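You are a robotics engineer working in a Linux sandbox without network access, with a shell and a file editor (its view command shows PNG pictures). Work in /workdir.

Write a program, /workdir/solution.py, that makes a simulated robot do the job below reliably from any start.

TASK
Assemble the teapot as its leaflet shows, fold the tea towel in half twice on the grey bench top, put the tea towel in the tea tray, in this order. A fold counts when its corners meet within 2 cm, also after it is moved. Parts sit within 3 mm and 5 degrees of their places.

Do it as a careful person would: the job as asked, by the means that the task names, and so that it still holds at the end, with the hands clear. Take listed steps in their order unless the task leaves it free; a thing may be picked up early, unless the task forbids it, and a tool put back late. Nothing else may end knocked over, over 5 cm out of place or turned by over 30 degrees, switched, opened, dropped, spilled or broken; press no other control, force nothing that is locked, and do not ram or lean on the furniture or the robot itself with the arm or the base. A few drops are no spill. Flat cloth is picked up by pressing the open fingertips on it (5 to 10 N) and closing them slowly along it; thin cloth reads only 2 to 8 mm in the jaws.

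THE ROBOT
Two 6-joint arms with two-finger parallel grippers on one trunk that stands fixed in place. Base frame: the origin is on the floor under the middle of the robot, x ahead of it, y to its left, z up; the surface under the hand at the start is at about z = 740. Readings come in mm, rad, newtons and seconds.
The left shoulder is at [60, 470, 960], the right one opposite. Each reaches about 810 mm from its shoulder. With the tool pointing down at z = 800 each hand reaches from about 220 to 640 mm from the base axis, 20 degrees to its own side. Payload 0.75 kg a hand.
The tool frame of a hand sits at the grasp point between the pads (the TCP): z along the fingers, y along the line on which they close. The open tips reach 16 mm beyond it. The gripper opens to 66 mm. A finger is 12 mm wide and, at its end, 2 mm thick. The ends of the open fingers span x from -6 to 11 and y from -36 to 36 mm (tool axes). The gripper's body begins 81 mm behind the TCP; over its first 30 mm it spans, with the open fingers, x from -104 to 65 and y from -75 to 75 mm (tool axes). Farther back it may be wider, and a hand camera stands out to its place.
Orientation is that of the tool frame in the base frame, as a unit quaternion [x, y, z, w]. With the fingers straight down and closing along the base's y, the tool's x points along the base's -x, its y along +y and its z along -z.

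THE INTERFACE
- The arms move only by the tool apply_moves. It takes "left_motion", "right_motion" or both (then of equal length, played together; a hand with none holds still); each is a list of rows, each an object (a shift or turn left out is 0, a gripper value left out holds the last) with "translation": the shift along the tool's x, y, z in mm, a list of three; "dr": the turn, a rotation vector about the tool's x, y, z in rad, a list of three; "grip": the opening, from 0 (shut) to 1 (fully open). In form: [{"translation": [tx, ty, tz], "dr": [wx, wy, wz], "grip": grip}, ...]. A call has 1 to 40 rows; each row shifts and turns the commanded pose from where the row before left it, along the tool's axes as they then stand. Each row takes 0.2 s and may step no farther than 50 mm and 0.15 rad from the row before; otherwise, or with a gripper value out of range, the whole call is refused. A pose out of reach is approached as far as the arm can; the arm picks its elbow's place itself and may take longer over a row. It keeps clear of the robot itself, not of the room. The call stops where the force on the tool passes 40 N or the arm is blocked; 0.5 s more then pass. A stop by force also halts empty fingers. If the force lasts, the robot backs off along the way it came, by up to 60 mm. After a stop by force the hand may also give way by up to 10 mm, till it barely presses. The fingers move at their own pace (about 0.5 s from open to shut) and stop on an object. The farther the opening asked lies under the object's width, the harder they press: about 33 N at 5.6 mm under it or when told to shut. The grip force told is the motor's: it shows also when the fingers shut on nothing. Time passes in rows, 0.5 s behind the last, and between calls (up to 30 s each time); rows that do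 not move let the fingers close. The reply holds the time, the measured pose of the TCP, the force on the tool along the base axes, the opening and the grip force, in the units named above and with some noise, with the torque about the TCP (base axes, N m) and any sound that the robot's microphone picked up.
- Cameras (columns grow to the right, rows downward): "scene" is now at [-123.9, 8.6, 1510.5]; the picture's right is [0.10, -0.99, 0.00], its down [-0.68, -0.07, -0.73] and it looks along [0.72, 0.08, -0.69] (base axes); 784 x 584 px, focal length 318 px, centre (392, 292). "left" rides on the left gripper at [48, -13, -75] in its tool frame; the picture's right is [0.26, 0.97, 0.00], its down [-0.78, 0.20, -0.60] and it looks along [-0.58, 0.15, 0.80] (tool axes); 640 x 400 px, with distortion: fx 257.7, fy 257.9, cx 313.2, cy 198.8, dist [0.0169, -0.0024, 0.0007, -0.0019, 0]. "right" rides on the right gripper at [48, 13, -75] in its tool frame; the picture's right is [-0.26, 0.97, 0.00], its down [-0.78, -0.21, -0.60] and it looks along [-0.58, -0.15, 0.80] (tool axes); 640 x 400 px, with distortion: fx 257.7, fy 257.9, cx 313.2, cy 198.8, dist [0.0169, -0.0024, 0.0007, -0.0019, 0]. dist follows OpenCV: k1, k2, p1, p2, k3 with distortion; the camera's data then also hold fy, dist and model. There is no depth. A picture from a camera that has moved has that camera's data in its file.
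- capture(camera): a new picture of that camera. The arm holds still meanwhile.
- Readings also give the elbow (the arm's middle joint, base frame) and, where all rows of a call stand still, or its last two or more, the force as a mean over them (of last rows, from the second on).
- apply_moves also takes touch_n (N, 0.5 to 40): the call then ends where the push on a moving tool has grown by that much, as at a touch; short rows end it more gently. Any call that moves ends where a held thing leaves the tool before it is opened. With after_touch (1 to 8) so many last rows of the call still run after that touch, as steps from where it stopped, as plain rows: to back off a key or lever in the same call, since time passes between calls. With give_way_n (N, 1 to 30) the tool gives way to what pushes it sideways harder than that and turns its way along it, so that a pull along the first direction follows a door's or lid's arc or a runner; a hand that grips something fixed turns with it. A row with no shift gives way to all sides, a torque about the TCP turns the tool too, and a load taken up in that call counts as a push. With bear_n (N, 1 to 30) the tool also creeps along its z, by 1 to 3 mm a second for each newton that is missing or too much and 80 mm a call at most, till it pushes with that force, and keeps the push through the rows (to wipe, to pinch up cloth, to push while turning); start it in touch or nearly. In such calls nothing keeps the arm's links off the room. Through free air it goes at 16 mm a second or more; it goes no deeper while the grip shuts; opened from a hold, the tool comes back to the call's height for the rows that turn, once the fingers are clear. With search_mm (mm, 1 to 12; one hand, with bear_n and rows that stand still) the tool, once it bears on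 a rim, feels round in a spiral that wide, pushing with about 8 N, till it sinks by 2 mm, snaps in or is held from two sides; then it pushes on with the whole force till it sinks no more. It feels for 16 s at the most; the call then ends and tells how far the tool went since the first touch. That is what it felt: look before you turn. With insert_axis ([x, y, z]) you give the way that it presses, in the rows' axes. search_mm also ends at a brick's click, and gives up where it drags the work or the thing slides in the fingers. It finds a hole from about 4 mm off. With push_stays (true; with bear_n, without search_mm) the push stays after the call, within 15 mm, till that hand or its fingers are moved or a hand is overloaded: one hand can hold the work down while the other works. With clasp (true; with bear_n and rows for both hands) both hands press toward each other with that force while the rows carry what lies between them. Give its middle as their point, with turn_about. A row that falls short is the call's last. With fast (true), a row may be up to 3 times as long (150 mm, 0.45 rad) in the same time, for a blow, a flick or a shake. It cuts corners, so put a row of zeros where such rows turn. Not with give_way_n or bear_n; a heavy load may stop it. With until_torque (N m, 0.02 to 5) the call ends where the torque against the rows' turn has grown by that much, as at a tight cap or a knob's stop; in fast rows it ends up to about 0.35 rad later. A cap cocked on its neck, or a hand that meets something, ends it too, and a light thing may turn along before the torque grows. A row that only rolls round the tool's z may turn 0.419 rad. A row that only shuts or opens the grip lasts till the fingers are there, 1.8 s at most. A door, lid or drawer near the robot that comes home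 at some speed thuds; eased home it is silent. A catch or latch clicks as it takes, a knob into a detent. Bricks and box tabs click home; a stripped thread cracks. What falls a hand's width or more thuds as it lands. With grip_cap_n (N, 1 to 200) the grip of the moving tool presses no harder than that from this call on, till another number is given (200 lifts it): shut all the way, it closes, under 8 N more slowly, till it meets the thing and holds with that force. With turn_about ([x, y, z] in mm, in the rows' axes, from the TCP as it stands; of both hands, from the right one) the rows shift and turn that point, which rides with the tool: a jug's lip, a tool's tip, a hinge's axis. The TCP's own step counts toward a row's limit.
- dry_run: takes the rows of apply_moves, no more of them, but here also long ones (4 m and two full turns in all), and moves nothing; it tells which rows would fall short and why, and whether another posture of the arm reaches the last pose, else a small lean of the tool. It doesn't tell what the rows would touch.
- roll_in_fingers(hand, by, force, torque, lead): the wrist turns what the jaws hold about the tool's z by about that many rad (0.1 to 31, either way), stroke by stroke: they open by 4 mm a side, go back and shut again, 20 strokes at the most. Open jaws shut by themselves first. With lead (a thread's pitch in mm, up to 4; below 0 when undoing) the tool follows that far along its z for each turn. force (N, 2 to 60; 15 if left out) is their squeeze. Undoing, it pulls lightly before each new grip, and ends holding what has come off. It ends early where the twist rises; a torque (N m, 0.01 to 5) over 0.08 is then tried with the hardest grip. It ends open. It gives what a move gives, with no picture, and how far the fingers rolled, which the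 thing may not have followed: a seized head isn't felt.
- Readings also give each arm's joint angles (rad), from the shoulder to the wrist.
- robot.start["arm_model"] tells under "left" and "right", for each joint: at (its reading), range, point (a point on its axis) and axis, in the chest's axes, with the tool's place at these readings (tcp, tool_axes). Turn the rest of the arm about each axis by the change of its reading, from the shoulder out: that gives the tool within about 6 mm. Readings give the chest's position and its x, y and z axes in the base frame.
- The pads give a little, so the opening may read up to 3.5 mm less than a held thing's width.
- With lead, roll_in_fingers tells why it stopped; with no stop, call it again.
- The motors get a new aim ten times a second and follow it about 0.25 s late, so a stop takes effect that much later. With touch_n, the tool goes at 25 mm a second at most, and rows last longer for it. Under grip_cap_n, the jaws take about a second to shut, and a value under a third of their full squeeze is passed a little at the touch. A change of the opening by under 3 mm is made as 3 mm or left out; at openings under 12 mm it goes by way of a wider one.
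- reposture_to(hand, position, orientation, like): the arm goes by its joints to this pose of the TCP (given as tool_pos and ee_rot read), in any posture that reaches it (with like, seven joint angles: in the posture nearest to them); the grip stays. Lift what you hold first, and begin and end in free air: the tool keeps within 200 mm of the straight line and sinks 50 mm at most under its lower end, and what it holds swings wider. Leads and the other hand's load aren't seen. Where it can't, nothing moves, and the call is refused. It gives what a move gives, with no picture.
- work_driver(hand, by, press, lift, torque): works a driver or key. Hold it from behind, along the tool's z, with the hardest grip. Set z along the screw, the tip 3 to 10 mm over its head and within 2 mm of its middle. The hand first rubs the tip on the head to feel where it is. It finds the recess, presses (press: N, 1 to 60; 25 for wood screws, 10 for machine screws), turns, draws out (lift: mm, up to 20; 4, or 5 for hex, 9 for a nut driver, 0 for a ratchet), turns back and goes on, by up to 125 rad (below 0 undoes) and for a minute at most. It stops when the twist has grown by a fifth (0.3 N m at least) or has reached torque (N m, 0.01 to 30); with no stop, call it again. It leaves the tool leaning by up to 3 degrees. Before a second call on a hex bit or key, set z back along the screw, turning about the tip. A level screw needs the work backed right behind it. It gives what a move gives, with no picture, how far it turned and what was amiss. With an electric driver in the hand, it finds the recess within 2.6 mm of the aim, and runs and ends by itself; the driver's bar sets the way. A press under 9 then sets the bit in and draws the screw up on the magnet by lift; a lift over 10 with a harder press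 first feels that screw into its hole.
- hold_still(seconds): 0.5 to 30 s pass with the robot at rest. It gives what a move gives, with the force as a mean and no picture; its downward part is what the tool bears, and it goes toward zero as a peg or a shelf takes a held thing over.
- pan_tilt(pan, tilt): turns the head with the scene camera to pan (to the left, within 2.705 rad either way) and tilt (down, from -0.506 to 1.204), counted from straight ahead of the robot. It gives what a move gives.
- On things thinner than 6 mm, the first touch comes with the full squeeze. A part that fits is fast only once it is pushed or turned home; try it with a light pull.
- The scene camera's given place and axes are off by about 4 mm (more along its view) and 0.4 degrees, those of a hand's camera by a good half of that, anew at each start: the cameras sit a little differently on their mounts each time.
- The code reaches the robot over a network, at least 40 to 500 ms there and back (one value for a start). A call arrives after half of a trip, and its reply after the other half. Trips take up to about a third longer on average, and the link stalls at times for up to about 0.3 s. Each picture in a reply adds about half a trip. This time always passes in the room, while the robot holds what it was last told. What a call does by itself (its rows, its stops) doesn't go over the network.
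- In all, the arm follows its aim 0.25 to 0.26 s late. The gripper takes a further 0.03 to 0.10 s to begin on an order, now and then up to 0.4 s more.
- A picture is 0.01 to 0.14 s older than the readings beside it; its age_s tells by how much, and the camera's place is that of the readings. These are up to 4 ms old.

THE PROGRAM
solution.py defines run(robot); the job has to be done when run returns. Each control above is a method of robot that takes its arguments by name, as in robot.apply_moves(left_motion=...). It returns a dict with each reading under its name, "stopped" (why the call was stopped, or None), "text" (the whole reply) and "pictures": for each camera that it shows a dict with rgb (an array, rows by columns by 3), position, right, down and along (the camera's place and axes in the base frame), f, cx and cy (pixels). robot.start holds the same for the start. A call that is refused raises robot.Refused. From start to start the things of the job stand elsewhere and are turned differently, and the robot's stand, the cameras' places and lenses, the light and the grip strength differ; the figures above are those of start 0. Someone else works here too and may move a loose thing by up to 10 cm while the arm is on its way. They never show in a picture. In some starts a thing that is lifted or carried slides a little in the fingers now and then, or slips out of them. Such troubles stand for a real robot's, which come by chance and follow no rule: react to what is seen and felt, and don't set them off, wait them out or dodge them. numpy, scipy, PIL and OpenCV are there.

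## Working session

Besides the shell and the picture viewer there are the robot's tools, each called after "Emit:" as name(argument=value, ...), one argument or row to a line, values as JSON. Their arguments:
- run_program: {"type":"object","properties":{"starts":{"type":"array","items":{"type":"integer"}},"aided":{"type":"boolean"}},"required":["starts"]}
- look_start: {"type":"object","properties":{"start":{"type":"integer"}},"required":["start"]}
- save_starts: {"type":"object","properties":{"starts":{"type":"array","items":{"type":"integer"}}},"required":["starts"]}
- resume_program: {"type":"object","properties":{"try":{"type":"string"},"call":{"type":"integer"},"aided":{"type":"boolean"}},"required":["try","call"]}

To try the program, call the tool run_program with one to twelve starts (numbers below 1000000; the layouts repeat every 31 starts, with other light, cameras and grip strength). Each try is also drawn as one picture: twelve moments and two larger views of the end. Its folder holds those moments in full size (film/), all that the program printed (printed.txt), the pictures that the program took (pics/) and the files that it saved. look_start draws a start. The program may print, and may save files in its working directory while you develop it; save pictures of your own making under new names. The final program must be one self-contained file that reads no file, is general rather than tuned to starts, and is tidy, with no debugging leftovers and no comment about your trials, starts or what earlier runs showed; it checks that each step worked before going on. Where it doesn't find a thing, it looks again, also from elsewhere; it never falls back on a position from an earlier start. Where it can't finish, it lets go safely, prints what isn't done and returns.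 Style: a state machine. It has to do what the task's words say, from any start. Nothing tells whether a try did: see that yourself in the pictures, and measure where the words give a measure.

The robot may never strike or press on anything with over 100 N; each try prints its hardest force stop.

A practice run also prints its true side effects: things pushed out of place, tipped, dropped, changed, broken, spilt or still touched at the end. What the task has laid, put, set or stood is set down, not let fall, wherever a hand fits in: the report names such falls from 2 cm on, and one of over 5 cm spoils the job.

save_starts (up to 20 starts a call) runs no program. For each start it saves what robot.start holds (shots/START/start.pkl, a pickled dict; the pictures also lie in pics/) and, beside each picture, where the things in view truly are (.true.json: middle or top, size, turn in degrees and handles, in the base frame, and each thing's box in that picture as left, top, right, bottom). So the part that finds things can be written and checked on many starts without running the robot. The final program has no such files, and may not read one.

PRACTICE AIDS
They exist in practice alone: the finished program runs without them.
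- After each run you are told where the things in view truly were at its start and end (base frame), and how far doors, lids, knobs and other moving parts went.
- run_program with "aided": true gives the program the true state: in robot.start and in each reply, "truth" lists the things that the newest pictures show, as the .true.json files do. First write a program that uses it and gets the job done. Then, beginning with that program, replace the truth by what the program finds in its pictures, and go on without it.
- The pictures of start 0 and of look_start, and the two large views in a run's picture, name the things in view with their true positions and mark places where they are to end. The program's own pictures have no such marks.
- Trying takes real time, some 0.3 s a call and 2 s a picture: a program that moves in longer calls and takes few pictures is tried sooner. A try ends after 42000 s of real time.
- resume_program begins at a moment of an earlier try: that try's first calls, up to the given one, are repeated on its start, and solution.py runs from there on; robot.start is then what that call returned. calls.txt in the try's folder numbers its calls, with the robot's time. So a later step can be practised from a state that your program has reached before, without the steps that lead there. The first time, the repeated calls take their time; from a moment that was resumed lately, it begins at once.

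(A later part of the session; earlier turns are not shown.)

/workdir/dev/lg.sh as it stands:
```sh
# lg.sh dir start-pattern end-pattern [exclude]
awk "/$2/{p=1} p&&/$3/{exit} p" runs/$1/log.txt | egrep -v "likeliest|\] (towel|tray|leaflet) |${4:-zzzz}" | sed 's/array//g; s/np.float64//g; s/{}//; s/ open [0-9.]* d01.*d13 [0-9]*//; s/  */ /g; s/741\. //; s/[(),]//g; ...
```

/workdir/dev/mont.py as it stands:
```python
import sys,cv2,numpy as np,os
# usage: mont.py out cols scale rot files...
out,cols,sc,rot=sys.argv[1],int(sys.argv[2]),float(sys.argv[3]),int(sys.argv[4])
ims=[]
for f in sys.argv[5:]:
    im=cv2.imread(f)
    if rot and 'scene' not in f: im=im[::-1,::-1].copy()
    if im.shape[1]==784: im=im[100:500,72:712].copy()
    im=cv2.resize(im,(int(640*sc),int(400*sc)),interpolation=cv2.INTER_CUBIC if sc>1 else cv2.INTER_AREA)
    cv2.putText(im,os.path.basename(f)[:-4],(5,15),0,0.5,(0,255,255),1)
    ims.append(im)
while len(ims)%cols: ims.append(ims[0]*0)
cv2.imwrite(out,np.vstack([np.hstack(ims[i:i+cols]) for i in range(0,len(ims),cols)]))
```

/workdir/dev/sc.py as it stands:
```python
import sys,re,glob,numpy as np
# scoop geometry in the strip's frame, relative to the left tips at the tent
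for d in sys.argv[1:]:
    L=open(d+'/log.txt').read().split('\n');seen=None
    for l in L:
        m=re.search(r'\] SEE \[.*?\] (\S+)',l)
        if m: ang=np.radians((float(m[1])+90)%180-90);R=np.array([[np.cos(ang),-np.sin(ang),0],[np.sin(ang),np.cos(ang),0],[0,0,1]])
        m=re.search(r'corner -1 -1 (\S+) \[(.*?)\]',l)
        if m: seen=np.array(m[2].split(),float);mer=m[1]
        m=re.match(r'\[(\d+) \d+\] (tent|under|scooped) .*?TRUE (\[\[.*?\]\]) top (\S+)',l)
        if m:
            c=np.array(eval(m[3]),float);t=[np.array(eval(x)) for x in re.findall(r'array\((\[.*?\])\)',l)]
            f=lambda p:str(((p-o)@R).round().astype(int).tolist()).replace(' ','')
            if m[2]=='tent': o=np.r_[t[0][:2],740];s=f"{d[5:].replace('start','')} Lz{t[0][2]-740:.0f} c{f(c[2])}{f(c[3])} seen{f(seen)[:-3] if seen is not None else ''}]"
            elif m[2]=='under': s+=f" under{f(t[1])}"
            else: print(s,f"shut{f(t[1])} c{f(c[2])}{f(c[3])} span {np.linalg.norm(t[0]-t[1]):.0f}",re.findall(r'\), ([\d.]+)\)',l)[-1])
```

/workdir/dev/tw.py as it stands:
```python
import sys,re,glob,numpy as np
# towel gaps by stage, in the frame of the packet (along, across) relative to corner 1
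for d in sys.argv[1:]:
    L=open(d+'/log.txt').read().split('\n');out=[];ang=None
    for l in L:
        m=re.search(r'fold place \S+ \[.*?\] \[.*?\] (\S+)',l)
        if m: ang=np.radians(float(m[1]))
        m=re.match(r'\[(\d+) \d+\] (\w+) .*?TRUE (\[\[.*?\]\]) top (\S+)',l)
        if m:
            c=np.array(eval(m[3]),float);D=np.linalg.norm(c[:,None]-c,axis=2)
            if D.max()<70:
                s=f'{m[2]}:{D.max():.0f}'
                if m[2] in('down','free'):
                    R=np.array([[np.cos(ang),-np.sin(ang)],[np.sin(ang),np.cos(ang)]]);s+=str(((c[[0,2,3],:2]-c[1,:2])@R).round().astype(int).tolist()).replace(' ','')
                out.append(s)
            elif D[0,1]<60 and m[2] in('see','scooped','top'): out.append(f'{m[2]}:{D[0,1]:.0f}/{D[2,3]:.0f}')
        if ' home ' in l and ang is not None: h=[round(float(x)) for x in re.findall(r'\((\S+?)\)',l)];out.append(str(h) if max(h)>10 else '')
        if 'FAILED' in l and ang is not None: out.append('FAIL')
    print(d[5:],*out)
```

```bash
cd /workdir && python dev/tw.py runs/061*; python dev/tw2.py runs/061*; python dev/tw3.py runs/061*; cat dev/tw2.py; sh dev/lg.sh 061_start112 "STATE take_end" "STATE check_teapot" "pressed"; ls runs/061_start112 runs/061_start114/pics
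```

```text
061_start106 see:7/11 see:7/11 scooped:7/9 top:7/13 down:49[[6,-2],[-12,-2],[-6,-3]] low:48 open:30 free:12[[6,-2],[6,-8],[6,-10]] see:12 see:11 see:11 shut:8 pinched:8 lifted:8 towing:13 towed:13 loose:11 see:11 [40, 29, 6, 20] see:10 [27, 33, 34, 26]
061_start107 see:7/11 see:7/11 see:7/11 scooped:5/11 top:6/11 down:47[[6,-1],[-11,-3],[-8,-4]] low:47 open:24 free:11[[6,-1],[2,-10],[2,-10]] see:11 see:11 shut:10 pinched:10 lifted:10 towing:10 towed:8 loose:9 see:9 [11, 24, 38, 13]
061_start112 see:7/10 see:6/11 scooped:7/10 top:7/10 down:42[[7,0],[-3,4],[-2,3]] low:42 open:34 free:22[[7,0],[20,-1],[22,0]] see:22 see:21 shut:24 pinched:24 lifted:24 towing:23 towed:26 loose:26 see:26 [21, 24, 30, 15]
061_start114
061_start106
    [410.   0. 741.]-35.00
    near tail [0,0,2] top [-180,-11,184] tips [-186,105,182] [-186,25,167] max 261
    down tail [0,0,2] top [-12,-2,44] tips [-33,112,39] [-27,33,32] max 49
    low tail [0,0,2] top [-11,-2,44] tips [-40,147,61] [-27,33,32] max 48
    open tail [0,0,2] top [-2,-3,26] tips [-40,147,61] [-16,34,24] max 30
    free tail [0,0,2] top [2,-9,5] tips [-40,147,61] [13,36,24] max 12
    see tail [0,0,2] top [2,-9,5] tips max 12
061_start107
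    [390.   0. 741.]-35.00
    near tail [0,0,2] top [-179,-18,182] tips [-188,100,181] [-189,19,167] max 259
    down tail [0,0,2] top [-12,-3,42] tips [-34,113,41] [-29,33,30] max 47
    low tail [0,0,2] top [-12,-3,42] tips [-40,149,63] [-29,33,30] max 47
    open tail [0,0,2] top [-2,-6,19] tips [-40,149,63] [-16,33,23] max 24
    free tail [0,0,2] top [0,-10,4] tips [-40,149,63] [13,36,24] max 11
    see tail [0,0,2] top [0,-10,4] tips max 11
061_start112
    [390. -10. 741.]-35.00
    near tail [0,0,2] top [-189,-5,188] tips [-192,107,182] [-192,29,174] max 270
    down tail [0,0,2] top [-6,4,40] tips [-30,115,40] [-23,34,30] max 42
    low tail [0,0,2] top [-6,4,40] tips [-38,150,66] [-23,34,30] max 42
    open tail [0,0,2] top [12,8,29] tips [-38,150,66] [-14,37,24] max 34
    free tail [-1,-1,2] top [16,-1,4] tips [-38,150,66] [16,38,24] max 22
    see tail [-1,-1,2] top [16,-1,4] tips max 22
061_start114
061_start106 pre[[6,-1],[5,-9],[4,-6]] w4.2 pinche[[0,1],[1,5],[0,5]]112 lifted[[0,1],[1,5],[-1,6]]111 towing[[-1,3],[-5,9],[-11,10]]122 towed[[-2,3],[-4,11],[-11,12]]180 loose[[-2,4],[-4,11],[-9,12]]181 see[[-2,4],[-4,11],[-9,12]] =11
061_start107 pre[[5,-1],[3,-10],[2,-10]] w9.4 pinche[[0,1],[0,1],[1,2]]113 lifted[[1,0],[1,1],[1,2]]109 towing[[-1,1],[-4,1],[-3,2]]107 towed[[-1,1],[-2,2],[-1,3]]170 loose[[0,1],[-2,2],[0,3]]171 see[[0,1],[-2,2],[0,3]] =9
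061_start112 pre[[7,1],[21,2],[19,1]] w5.0 pinche[[0,0],[1,7],[-1,9]]92 lifted[[0,-1],[1,7],[-2,8]]92 towing[[-2,-1],[0,8],[-9,9]]90 towed[[-1,1],[2,9],[-7,11]]152 loose[[-1,1],[3,9],[-7,10]]153 see[[-1,1],[3,9],[-7,10]] =26
import sys,re,glob,numpy as np
# fold 2 in the packet's frame, relative to the tail corner at the first look
for d in sys.argv[1:]:
    L=open(d+'/log.txt').read().split('\n');ang=None;o=None
    print(d[5:])
    for l in L:
        m=re.search(r'fold place \S+ \[.*?\] (\[.*?\]) (\S+)',l)
        if m: ang=np.radians(float(m[2]));pl=m[1]+m[2]
        m=re.match(r'\[(\d+) \d+\] (near|down|open|free|see|low) .*?TRUE (\[\[.*?\]\]) top (\S+)',l)
        if m and (m[2]!='see' or o is not None):
            c=np.array(eval(m[3]),float)
            if o is None: o=np.r_[(c[0,:2]+c[1,:2])/2,740];print('   ',pl)
            R=np.array([[np.cos(ang),-np.sin(ang),0],[np.sin(ang),np.cos(ang),0],[0,0,1]])
            f=lambda p:str(((p-o)@R).round().astype(int).tolist()).replace(' ','')
            t=[np.array(eval(x)) for x in re.findall(r'array\((\[.*?\])\)',l)]
            D=np.linalg.norm(c[:,None]-c,axis=2).max()
            print('   ',m[2],'tail',f(c[:2].mean(0)),'top',f(c[2:].mean(0)),'tips',*[f(x) for x in t],'max %.0f'%D)
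            if m[2]=='see': o=None
408 STATE take_end
412 corner -1 1 0.91 [423 53.8 ] moved [-0.8 7.8] 0.00 true-seen []
420 shut [2.2] TRUE [[688 -292 743] [682 -288 741] [359 -49 741] [362 -55 745]] top 758 sides [392 115 409 138] 
425 tent TRUE [[684 -280 743] [678 -277 741] [343 -55 741] [346 -60 744]] top 830 sides [389 135 408 139] [[414  8.8 815] 2.2 [351 -20.7 801] 44.3]
427 under TRUE [[684 -280 743] [678 -277 741] [343 -55 742] [346 -63 747]] top 830 sides [389 135 408 139] [[414 8.7 815] 2.2 [390 -50.3 757] 44.3]
430 shut [2.5] TRUE [[678 -280 743] [672 -277 741] [350 -49 764] [355 -57 767]] top 790 sides [379 121 401 138] 
432 scooped TRUE [[678 -280 743] [672 -277 741] [350 -49 764] [355 -57 767]] top 790 sides [379 121 401 138] [[428 32.4 774] 2.2 [383 -35.6 757 ] 2.5]
432 STATE fold_again
432 fold place 18.92 [ 553 -124 ] [390 -10. 741] -35.00 -0.00 37.39 39.87
432 close 14.52 obst 40.83 []
433 off {'right': [ -4.5 1.7 -12.9]}
436 top TRUE [[444 -120 743] [439 -116 741] [227 23 955] [233 19 948]] top 967 sides [341 129 328 139] [[294 116 954] 2.2 [242 52.3 938 ] 2.2]
438 near TRUE [[444 -120 743] [438 -116 741] [282 -12 930] [285 -16 925]] top 935 sides [186 141 222 139] [[344 80.2 922] 2.2 [300  15.8 913] 2.5]
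439 corner 1 -1 0.87 [ 444 -118 ] moved [13.1 3. ] 0.00 true-seen [[0.3 -1.1 2.0] [-6.9 -1.3 0.0]]
439 more 8.00
442 down TRUE [[444 -120 743] [438 -116 741] [438 -111 783] [438 -112 777]] top 793 sides [178 140 191 138] [[481 -6.7 779] 2.2 [441 -76.6 770] 2.2]
446 low TRUE [[444 -120 743] [438 -116 741] [438 -111 783] [438 -112 777]] top 789 sides [178 140 191 139] [[495 26.8 806 ] 25.1 [441 -76.6 770] 2.2]
449 open TRUE [[443 -120 743] [438 -116 741] [453 -119 771] [457 -118 767]] top 777 sides [212 140 191 133] [[495 26.8 806 ] 25.1 [451 -79.5 763] 24.8]
451 free TRUE [[443 -120 742] [437 -116 741] [453 -128 747] [455 -128 741]] top 760 sides [212 140 205 133] [[495 26.8 806 ] 25.1 [475 -96.  764] 24.8]
452 STATE look_at_towel
456 see TRUE [[443 -120 742] [437 -116 741] [453 -128 747] [455 -128 741]] top 760 sides [212 140 205 133] []
456 around teapot 0.78 [496 241 785 ] 0.00 32.20 TRUE [499 242 831] z [785 877] tilt 0 yaw -178
456 SEE [421 -14.6] 140 [147 220] 0.87
456 STATE slide_towel
456 slide ['right' 17] 17 [ 462 -145 ] 95.26 39.10
465 off {'right': [-0.6 10.8 1.5]}
465 slid [[1.8 3.7 7.4] [-0.6 10.8 2.2]]
466 off {'right': [ 1.5 -12.1 -12.8]}
466 STATE look_at_towel
470 see TRUE [[531 -54 742] [532 -61 741] [530 -42 748] [529 -40 741]] top 760 sides [205 134 210 141] []
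470 around teapot 0.78 [496 241 785 ] 0.00 31.33 TRUE [499 242 831] z [785 877] tilt 0 yaw -178
470 SEE [ 471 -141] 93.27 [162 217] 0.86
470 STATE put_in_tray
474 corner -1 1 0.92 [ 401 -250 ] moved [-7.6 -7.4] 0.00 true-seen []
481 shut [5.0] TRUE [[530 -57 742] [531 -64 741] [520 -46 748] [521 -42 741]] top 766 sides [205 137 158 138] 
482 pinched TRUE [[530 -57 742] [531 -64 741] [520 -46 748] [521 -42 741]] top 766 sides [205 137 158 138] [[ 421 -215 742] 5.0]
484 lifted TRUE [[531 -58 742] [531 -65 741] [521 -48 747] [521 -43 741]] top 789 sides [199 137 158 138] [[ 421 -212 775] 3.4]
487 towing TRUE [[436 -253 741] [436 -258 741] [426 -248 746] [426 -237 741]] top 792 sides [194 136 172 135] [[ 317 -410 778] 3.4]
489 towed TRUE [[362 -296 748] [368 -297 747] [352 -302 753] [342 -296 747]] top 772 sides [205 137 175 131] [[ 451 -483 754] 3.7]
492 loose TRUE [[362 -296 748] [368 -297 747] [352 -302 753] [342 -296 747]] top 768 sides [207 138 200 134] [[ 458 -488 813] 24.8]
492 STATE look_at_towel
496 see TRUE [[362 -296 748] [368 -297 747] [352 -302 753] [342 -296 747]] top 768 sides [207 138 200 134] []
496 around teapot 0.78 [496 241 785 ] 0.00 34.60 TRUE [499 242 831] z [785 877] tilt 0 yaw -178
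496 SEE [ 408 -404] 151 [152 230] 0.87
496 home [20.655727924155453 23.561829848248976 29.500141427344836 15.134234504983866]
runs/061_start112:
calls.txt
film
film.png
log.txt
pics
printed.txt
s363_scene_see.png
s380_left_pinched.png
s381_right_pinched.png
s383_left_hanging.png
s384_right_hanging.png
s387_left_laid.png
s388_right_laid.png
s394_scene_see.png
s408_scene_see.png
s425_right_tent.png
s427_right_under.png
s431_left_scooped.png
s432_right_scooped.png
s434_scene_top.png
s435_left_top.png
s436_right_top.png
s438_right_near.png
s441_left_down.png
s442_right_down.png
s445_left_low.png
s446_right_low.png
s449_right_open.png
s451_right_free.png
s456_scene_see.png
s470_scene_see.png
s482_right_pinched.png
s484_right_lifted.png
s486_scene_towing.png
s487_right_towing.png
s489_right_towed.png
s492_right_loose.png
s496_scene_see.png
solution.py
state116.pkl
state140.pkl
state158.pkl
state184.pkl
state208.pkl
state230.pkl
state247.pkl
state257.pkl
state276.pkl
state305.pkl
state330.pkl
state359.pkl
state363.pkl
state390.pkl
state394.pkl
state404.pkl
state408.pkl
state432.pkl
state452.pkl
state456.pkl
state466.pkl
state470.pkl
state492.pkl
state496.pkl
state99.pkl
views.pkl

runs/061_start114/pics:
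000_left.json
000_left.png
000_right.json
000_right.png
000_scene.json
000_scene.png
005_scene.json
005_scene.png
008_left.json
008_left.png
010_left.json
010_left.png
013_left.json
013_left.png
015_left.json
015_left.png
018_left.json
018_left.png
020_left.json
020_left.png
025_right.json
025_right.png
027_right.json
027_right.png
030_right.json
030_right.png
032_right.json
032_right.png
035_right.json
035_right.png
037_right.json
037_right.png
131_right.json
131_right.png
140_right.json
140_right.png
142_right.json
142_right.png
153_left.json
153_left.png
169_left.json
169_left.png
171_left.json
171_left.png
174_left.json
174_left.png
186_left.json
186_left.png
189_left.json
189_left.png
203_left.json
203_left.png
205_left.json
205_left.png
207_left.json
207_left.png
217_left.json
217_left.png
221_left.json
221_left.png
231_left.json
231_left.png
233_left.json
233_left.png
236_left.json
236_left.png
249_left.json
249_left.png
252_left.json
252_left.png
259_left.json
259_left.png
262_left.json
262_left.png
264_left.json
264_left.png
272_left.json
272_left.png
276_left.json
276_left.png
287_left.json
287_left.png
294_left.json
294_left.png
303_scene.json
303_scene.png
307_left.json
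307_left.png
311_scene.json
311_scene.png
315_left.json
315_left.png
319_scene.json
319_scene.png
323_left.json
323_left.png
327_left.json
327_left.png
355_scene.json
355_scene.png
```

```bash
cd /workdir && cat src/10_arm.py
```

```text
# ---------------------------------------------------------------- arms

UPPER_ARM, FOREARM, HAND = 305.85, 300.0, 199.7
MAX_OPENING = 66.0
FINGERTIP = np.array([3.5, 0.0, 16.0])
TOOL_DOWN = np.diag([-1.0, 1.0, -1.0])
CAMERA_MOUNT = {"left": ([47.72, -12.53, -76.33], [-0.5437, -0.4186, 1.2640]),
                "right": ([48.93, 12.48, -74.88], [-0.4482, -0.5821, 1.7588])}


class Arm:
    """Kinematics, calibration and friction state of one arm. A pose is (point, axes)."""

    def __init__(self, side):
        self.side = side
        self.sign = 1 if side == "left" else -1
        self.shoulder = self.given_shoulder = np.array([60.0, 470.0 * self.sign, 960.0])
        self.stand = np.eye(3)      # how the arm is tilted on its shoulder
        self.mount = (np.array(CAMERA_MOUNT[side][0]), rot(CAMERA_MOUNT[side][1]))
        self.joints = np.zeros(6)   # as the motors read them
        self.offset = np.zeros(6)   # true angle minus reading
        self.slack = np.zeros(6)    # where each aim stands in its friction band, -1 to 1
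        self.trend = np.zeros(6)    # which way each joint was last sent, -1 to 1
        self.opening = MAX_OPENING
        self.force = self.moment = np.zeros(3)

    def chain(self, q):
        """Elbow, wrist, TCP and tool axes at the joint angles q."""
        upper = self.stand @ rot_z(q[0]) @ rot_y(q[1])
        fore = upper @ rot_y(q[2])
        axes = fore @ rot_z(q[3]) @ rot_y(q[4]) @ rot_z(q[5])
        elbow = self.shoulder + UPPER_ARM * upper[:, 2]
        wrist = elbow + FOREARM * fore[:, 2]
        return elbow, wrist, wrist + HAND * axes[:, 2], axes

    def forward(self, q):
        return self.chain(q)[2:]

    def inverse(self, pose):
        return self.angles((pose[0] - self.shoulder) @ self.stand, self.stand.T @ pose[1])

    @staticmethod
    def angles(point, axes):
        """The joint angles for a pose given in the shoulder's frame."""
        wrist = point - HAND * axes[:, 2]
        cosine = (wrist @ wrist - UPPER_ARM ** 2 - FOREARM ** 2) / (2 * UPPER_ARM * FOREARM)
        elbow = np.arccos(np.clip(cosine, -1, 1))
        waist = bearing(wrist)
        shoulder = (np.arctan2(length(wrist[:2]), wrist[2])
                    - np.arctan2(FOREARM * np.sin(elbow), UPPER_ARM + FOREARM * np.cos(elbow)))
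        rest = (rot_z(waist) @ rot_y(shoulder + elbow)).T @ axes
        twist = wrap(np.arctan2(rest[1, 2], rest[0, 2]), np.pi)
        rest = rot_z(-twist) @ rest
        return np.array([waist, shoulder, elbow, twist,
                         np.arctan2(rest[0, 2], rest[2, 2]), np.arctan2(rest[1, 0], rest[1, 1])])

    def reaches(self, pose, margin=2.0):
        """Whether the pose keeps clear of the joints' ends and of a straight elbow or wrist."""
        q = self.inverse(pose) / DEG
        return (q[1] < 81.3 - margin and 27 < q[2] < 158 and abs(q[3]) < 87 - 6 * margin and 5 + 3 * margin < q[4] < 125 - 5 * margin
                and abs(q[5]) < 166 and length((pose[0] - self.shoulder)[:2]) > 165)

    @property
    def pose(self):
        return self.forward(self.joints + self.offset)

    def facing(self, point, lean=0.0, roll=0.0):
        """Tool axes pointing down at a point, leaning away from the shoulder."""
        return rot_z(bearing(point - self.shoulder)) @ rot_y(-lean) @ rot_z(roll) @ TOOL_DOWN

    @staticmethod
    def friction(q):
        """Sag under gravity and half the width of the friction band, for each joint."""
        fore, hand = np.sin(q[1] + q[2]), np.sin(q[1] + q[2] + q[4])
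        load = np.sin(q[1]) + 0.76 * fore + 0.19 * hand
        sag = np.array([0, 14.2 * load, 9.2 * fore, 0, 5.2 * hand, 0])
        band = np.array([2.2, 4.3 + 6.6 * abs(load), 5.5, 2.1, 2.6, 2.1])
        return sag / 1000, band / 1000

    def aim(self, q, slack):
        sag, band = self.friction(q)
        return q - sag + slack * band

    def aims(self, path):
        """Joint aims that take the tool along the path, beginning with the present aim."""
        q, goals = self.joints, [self.inverse(pose) - self.offset for pose in path]
        slack = np.where((goals[0] - q) * self.trend > 0, self.trend, self.slack)
        aims = [self.aim(q, slack)]
        for index, goal in enumerate(goals):
            ahead = np.clip(slack + (goal - q) / 0.0005, -1, 1)
            if index == 0:
                aims.append(self.aim(q, slack + 0.8 * (ahead - slack)))
            q, slack = goal, ahead
            aims.append(self.aim(q, slack))
        self.trend = slack
        return np.array(aims)

    def read(self, reply, aim=None):
        """Take in the readings, and work out where the last aim stands in the friction band."""
        side = self.side
        axes = Rotation.from_quat(reply[side + "_ee_rot"]).as_matrix()
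        self.joints = self.angles(reply[side + "_tool_pos"] - self.given_shoulder, axes)
        self.opening = reply[side + "_gripper_width"]
        self.force = np.array(reply[side + "_ft_force"])
        self.moment = np.array(reply[side + "_moment"])
        if aim is not None:
            sag, band = self.friction(self.joints)
            self.slack = np.clip((aim - self.joints + sag) / band, -1, 1)

    def line(self, goal, step=30.0, start=None, count=None):
        """Poses along a straight line; the hand turns the way that its wrist allows."""
        point, axes = start = start or self.pose
        change = self.inverse(goal) - self.inverse(start)
        yaw = rotvec(goal[1] @ axes.T)[2]
        yaw += 2 * np.pi * np.round((change[0] - change[5] - yaw) / (2 * np.pi))
        rest = rotvec(rot_z(-yaw) @ goal[1] @ axes.T)
        turn = abs(yaw) + length(rest)
        count = count or int(np.ceil(max(length(goal[0] - point) / step, turn / min(0.12, step / 150), 1)))
        return [(point + (goal[0] - point) * t, rot_z(yaw * t) @ rot(rest * t) @ axes)
                for t in np.arange(1, count + 1) / count]


def tips_of(pose):
    return pose[0] + pose[1] @ FINGERTIP


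def tips_at(point, axes):
    return point - axes @ FINGERTIP, axes


def raised(pose, height):
    return pose[0] + height * UP, pose[1]


def in_step(ways):
    """Each arm's poses, regrouped as goals that hold one pose for every arm."""
    return [dict(zip(ways, poses)) for poses in zip(*ways.values())]


def rows_between(poses):
    return [{"translation": (a[1].T @ (b[0] - a[0])).tolist(), "dr": rotvec(a[1].T @ b[1]).tolist()}
            for a, b in zip(poses, poses[1:])]


class Rig:
    """The robot's motions, in true poses."""

    def __init__(self, robot):
        self.robot = robot
        self.left, self.right = self.arms = Arm("left"), Arm("right")
        for arm in self.arms:
            arm.read(robot.start)

    def play(self, rows, aims=None, **options):
        """One call of apply_moves; aims are the joint aims at which its rows end."""
        reply = self.robot.apply_moves(**{arm.side + "_motion": rows[arm] for arm in rows}, **options)
        dbg_reply(reply, rows, options)  #DBG
        stopped = reply["stopped"]
        for arm in self.arms:
            arm.read(reply, (aims or {}).get(arm))
            if stopped and arm in rows:
                arm.read(reply, arm.joints)
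                arm.trend = arm.slack
        if stopped:
            raise StepFailed(stopped)

    def follow(self, paths, opening=None):
        """Move the arms together along paths of equal length, with the jaws going evenly to an opening if given."""
        aims = {arm: arm.aims(path) for arm, path in paths.items()}
        parts = 1
        for arm in aims:
            rows = rows_between([arm.forward(q) for q in aims[arm]])
            parts = np.maximum(parts, [max(length(np.array(row["translation"])) / 46,
                                           length(np.array(row["dr"])) / 0.14) for row in rows])
        rows = {}
        for arm, coarse in aims.items():
            fine = [coarse[0]]
            for a, b, n in zip(coarse, coarse[1:], np.ceil(parts).astype(int)):
                fine += [a + (b - a) * (k + 1) / n for k in range(n)]
            aims[arm] = fine[1:] + fine[-1:] * 2
            rows[arm] = rows_between([arm.forward(q) for q in fine]) + [{}, {}]
            if opening:
                for row, gap in zip(rows[arm], np.linspace(arm.opening, opening, len(fine))[1:]):
                    row["grip"] = gap / MAX_OPENING
        for first in range(0, len(rows[arm]), 40):
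            batch = slice(first, first + 40)
            self.play({arm: rows[arm][batch] for arm in rows}, {arm: aims[arm][batch][-1] for arm in rows})

    def move(self, arm, *poses, step=30.0, **options):
        """Move one arm in straight lines through the poses."""
        path = [arm.pose]
        for pose in poses:
            path += arm.line(pose, step, path[-1])
        self.follow({arm: path[1:]}, **options)

    def together(self, *goals, step=30.0):
        """Move the arms in step through the goals, each of which holds a pose for every arm."""
        paths = {arm: [arm.pose] for arm in goals[0]}
        for goal in goals:
            count = max(len(arm.line(goal[arm], step, path[-1])) for arm, path in paths.items())
            for arm, path in paths.items():
                path += arm.line(goal[arm], start=path[-1], count=count)
        self.follow({arm: path[1:] for arm, path in paths.items()})

    def shift(self, arm, by, **options):
        point, axes = arm.pose
        self.move(arm, (point + by, axes), **options)

    def settle(self, arm, pose, tolerance=1.0, step=15.0):
        """Move to the pose and correct until the readings agree with it."""
        for _ in range(5):
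            if length(arm.pose[0] - pose[0]) < tolerance:
                break
            self.move(arm, pose, step=step)

    def press(self, arms, force):
        """Sink in short steps until each hand pushes down with this force; the arms are stiffer close in."""
        for _ in range(14):
            steps = {arm: -UP * max(length((arm.pose[0] - arm.shoulder)[:2]) / 280, 1.2)
                     for arm in arms if arm.force[2] < force}
            if not steps:
                return
            self.play({arm: [{"translation": (step @ arm.pose[1]).tolist()}, {}, {}] for arm, step in steps.items()})
        raise StepFailed("the fingers found nothing to press on")

    def stroke(self, shifts, openings):
        """Shift each hand evenly while its jaws go through these openings."""
        self.play({arm: [{"translation": (shift @ arm.pose[1] / len(openings)).tolist(), "grip": opening / MAX_OPENING}
                         for opening in openings] + [{}, {}] for arm, shift in shifts.items()})

    def grip(self, arms, *openings, **options):
        """Take the jaws through these openings, in mm."""
        rows = [{"grip": float(np.clip(opening / MAX_OPENING, 0, 1))} for opening in openings] + [{}]
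        self.play({arm: rows for arm in arms}, **options)
```

```bash
cd /workdir && grep -h " more " runs/061*/log.txt; python dev/mont.py /tmp/a.png 5 0.6 0 $(for s in 106 107 112; do for k in near down low open free; do ls runs/061_start$s/s*_right_$k.png; done; done)
```

```text
[480 1004] more 4.19
[457 1050] more 5.43
[439 975] more 8.00
```

View /tmp/a.png

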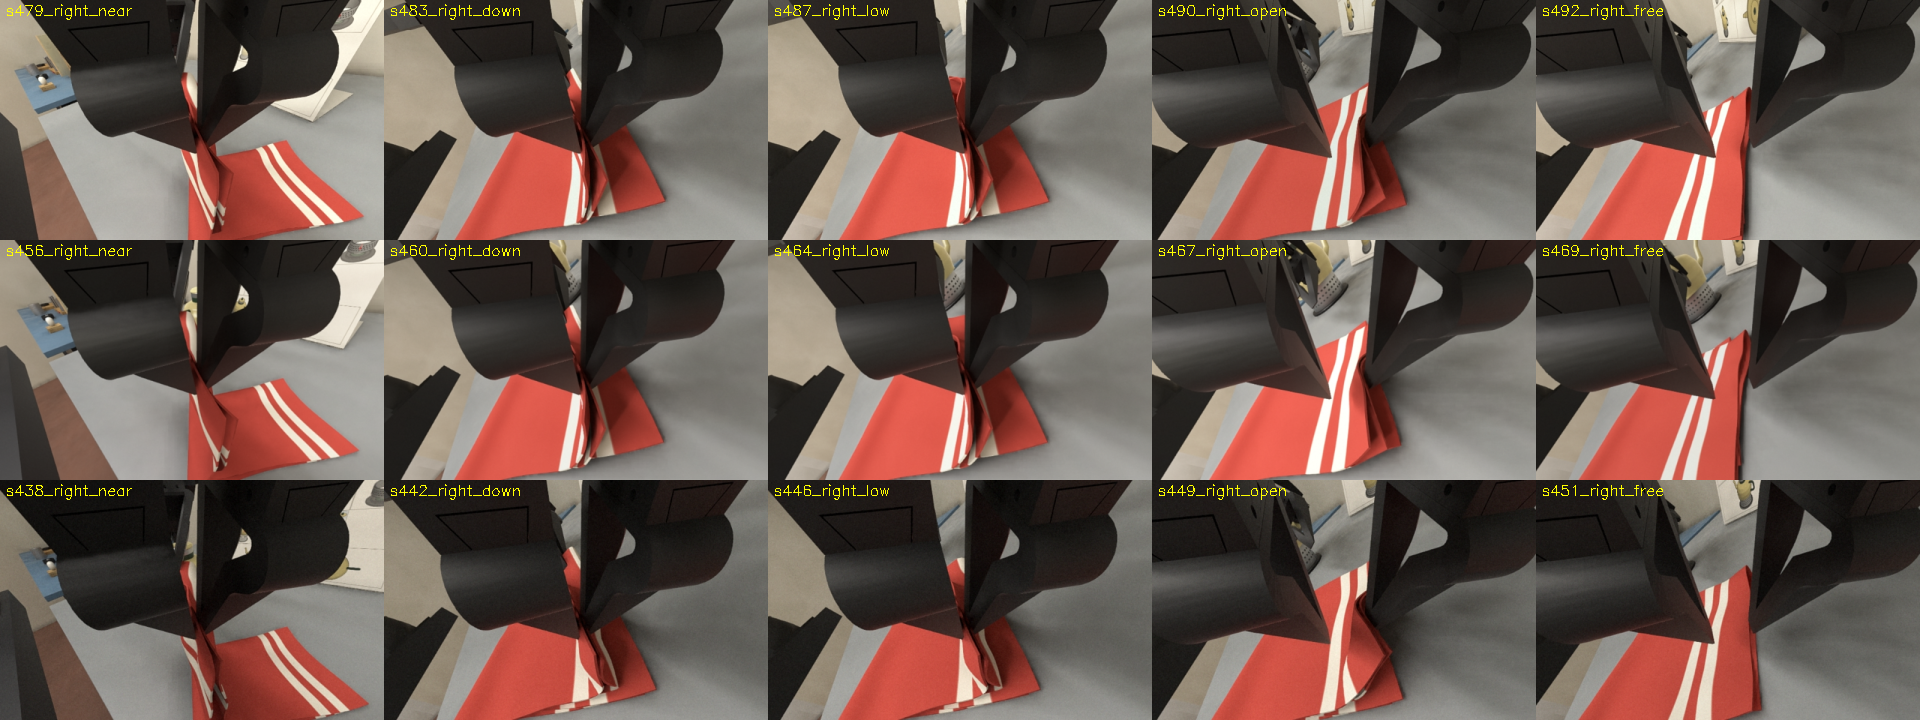

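```bash
cd /workdir; python dev/mont.py /tmp/a.png 3 1 0 $(for s in 107 112; do for k in right_scooped right_top left_top right_down left_down left_low; do ls runs/061_start$s/s*_$k.png; done; done); python dev/tw2.py runs/059* | egrep "start|near|down|free"; python dev/sc.py runs/061* runs/059*
```

```text
059_start100
    near tail [0,0,2] top [-133,-15,152] tips [-132,96,146] [-133,16,138] max 205
    down tail [0,0,2] top [-23,-1,38] tips [-43,110,38] [-37,28,28] max 47
    free tail [0,0,2] top [-11,-8,6] tips [-48,146,60] [2,31,14] max 17
059_start101
    near tail [0,0,2] top [-124,-14,152] tips [-125,101,144] [-128,20,137] max 202
    down tail [0,0,2] top [-21,-3,42] tips [-42,110,40] [-38,29,31] max 53
    free tail [0,0,2] top [7,-9,4] tips [-46,147,64] [3,33,24] max 15
059_start102
059_start103
059_start104
    near tail [0,0,2] top [-122,-7,156] tips [-126,103,144] [-127,24,136] max 202
    down tail [0,0,2] top [-19,0,37] tips [-43,110,39] [-39,31,30] max 45
    free tail [0,0,2] top [6,-6,4] tips [-39,148,62] [4,33,23] max 13
059_start93
    near tail [0,0,2] top [-117,-8,154] tips [-119,101,145] [-121,21,134] max 195
    down tail [-1,0,2] top [-20,3,38] tips [-44,112,38] [-37,32,31] max 44
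    free tail [0,0,2] top [13,3,4] tips [-41,150,62] [5,34,23] max 19
059_start94
    near tail [0,0,2] top [-128,-19,146] tips [-130,90,144] [-131,12,132] max 200
    down tail [0,0,2] top [-25,-2,34] tips [-45,111,41] [-40,27,30] max 47
    free tail [0,0,2] top [4,-11,6] tips [-47,146,67] [5,34,24] max 16
059_start95
    near tail [0,0,2] top [-121,-8,158] tips [-123,107,146] [-127,28,138] max 203
    down tail [0,0,2] top [-20,2,44] tips [-44,115,39] [-39,34,29] max 53
    free tail [0,0,2] top [13,2,5] tips [-47,151,63] [1,36,24] max 17
059_start96
    near tail [0,0,2] top [-115,-10,162] tips [-119,103,144] [-119,24,140] max 202
    down tail [0,0,2] top [-21,2,46] tips [-44,113,40] [-40,33,28] max 54
    free tail [0,0,2] top [13,0,10] tips [-45,150,62] [2,35,22] max 20
059_start97
    near tail [0,0,2] top [-126,-14,148] tips [-132,99,144] [-131,20,137] max 202
    down tail [0,0,2] top [-20,3,35] tips [-43,110,39] [-38,33,30] max 47
    free tail [0,0,2] top [-4,-6,4] tips [-43,144,68] [4,33,25] max 11
059_start98
    near tail [0,0,2] top [-122,-3,152] tips [-123,106,144] [-125,26,136] max 197
    down tail [0,0,2] top [-23,4,42] tips [-41,112,38] [-38,31,31] max 52
    free tail [0,0,2] top [-9,-8,5] tips [-44,148,60] [4,33,24] max 20
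059_start99
061_106 Lz74 c[-28,-92,1][-22,-96,3] seen[-255,73] under[15,-61,17] shut[2,-54,20] c[-20,-87,28][-12,-91,31] span 82 2.6
061_107 Lz72 c[-27,-92,1][-21,-96,3] seen[-173,48] under[10,-60,16] shut[0,-53,17] c[-21,-86,23][-12,-91,28] span 82 2.4
061_112 Lz76 c[-23,-93,1][-18,-95,4] seen[-174,55] under[13,-62,18] shut[-1,-54,17] c[-21,-84,24][-12,-88,27] span 84 2.5
059_100 Lz74 c[-29,-87,1][-22,-93,4] seen[-204,69] under[12,-61,18] shut[-3,-52,19] c[-22,-79,28][-15,-84,30] span 80 2.5
059_101 Lz74 c[-31,-89,1][-24,-93,3] seen[-256,8] under[11,-60,19] shut[-3,-51,21] c[-25,-81,27][-16,-87,30] span 81 2.6
059_104 Lz74 c[-29,-90,1][-23,-94,4] seen[-270,185] under[16,-64,18] shut[0,-55,19] c[-22,-82,31][-15,-85,33] span 84 2.4
059_93 Lz75 c[-34,-89,1][-28,-94,4] seen[-208,173] under[11,-63,19] shut[-3,-54,22] c[-26,-80,34][-20,-83,37] span 83 2.6
059_94 Lz72 c[-25,-92,1][-19,-96,3] seen[-294,166] under[14,-62,17] shut[-4,-55,19] c[-25,-82,26][-18,-86,28] span 85 2.5
059_95 Lz76 c[-32,-89,1][-27,-94,3] seen[-252,37] under[12,-61,17] shut[-3,-52,18] c[-23,-84,30][-16,-88,33] span 82 2.7
059_96 Lz72 c[-31,-89,1][-25,-95,3] seen[-174,12] under[14,-62,17] shut[-2,-54,16] c[-24,-84,31][-18,-87,32] span 83 2.7
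059_97 Lz72 c[-25,-93,1][-19,-94,4] seen[-206,-2] under[11,-62,16] shut[-3,-52,17] c[-20,-84,24][-14,-86,24] span 83 2.5
059_98 Lz74 c[-29,-88,1][-23,-92,4] seen[-238,69] under[9,-62,17] shut[-4,-57,14] c[-24,-84,23][-19,-87,24] span 87 2.5
```

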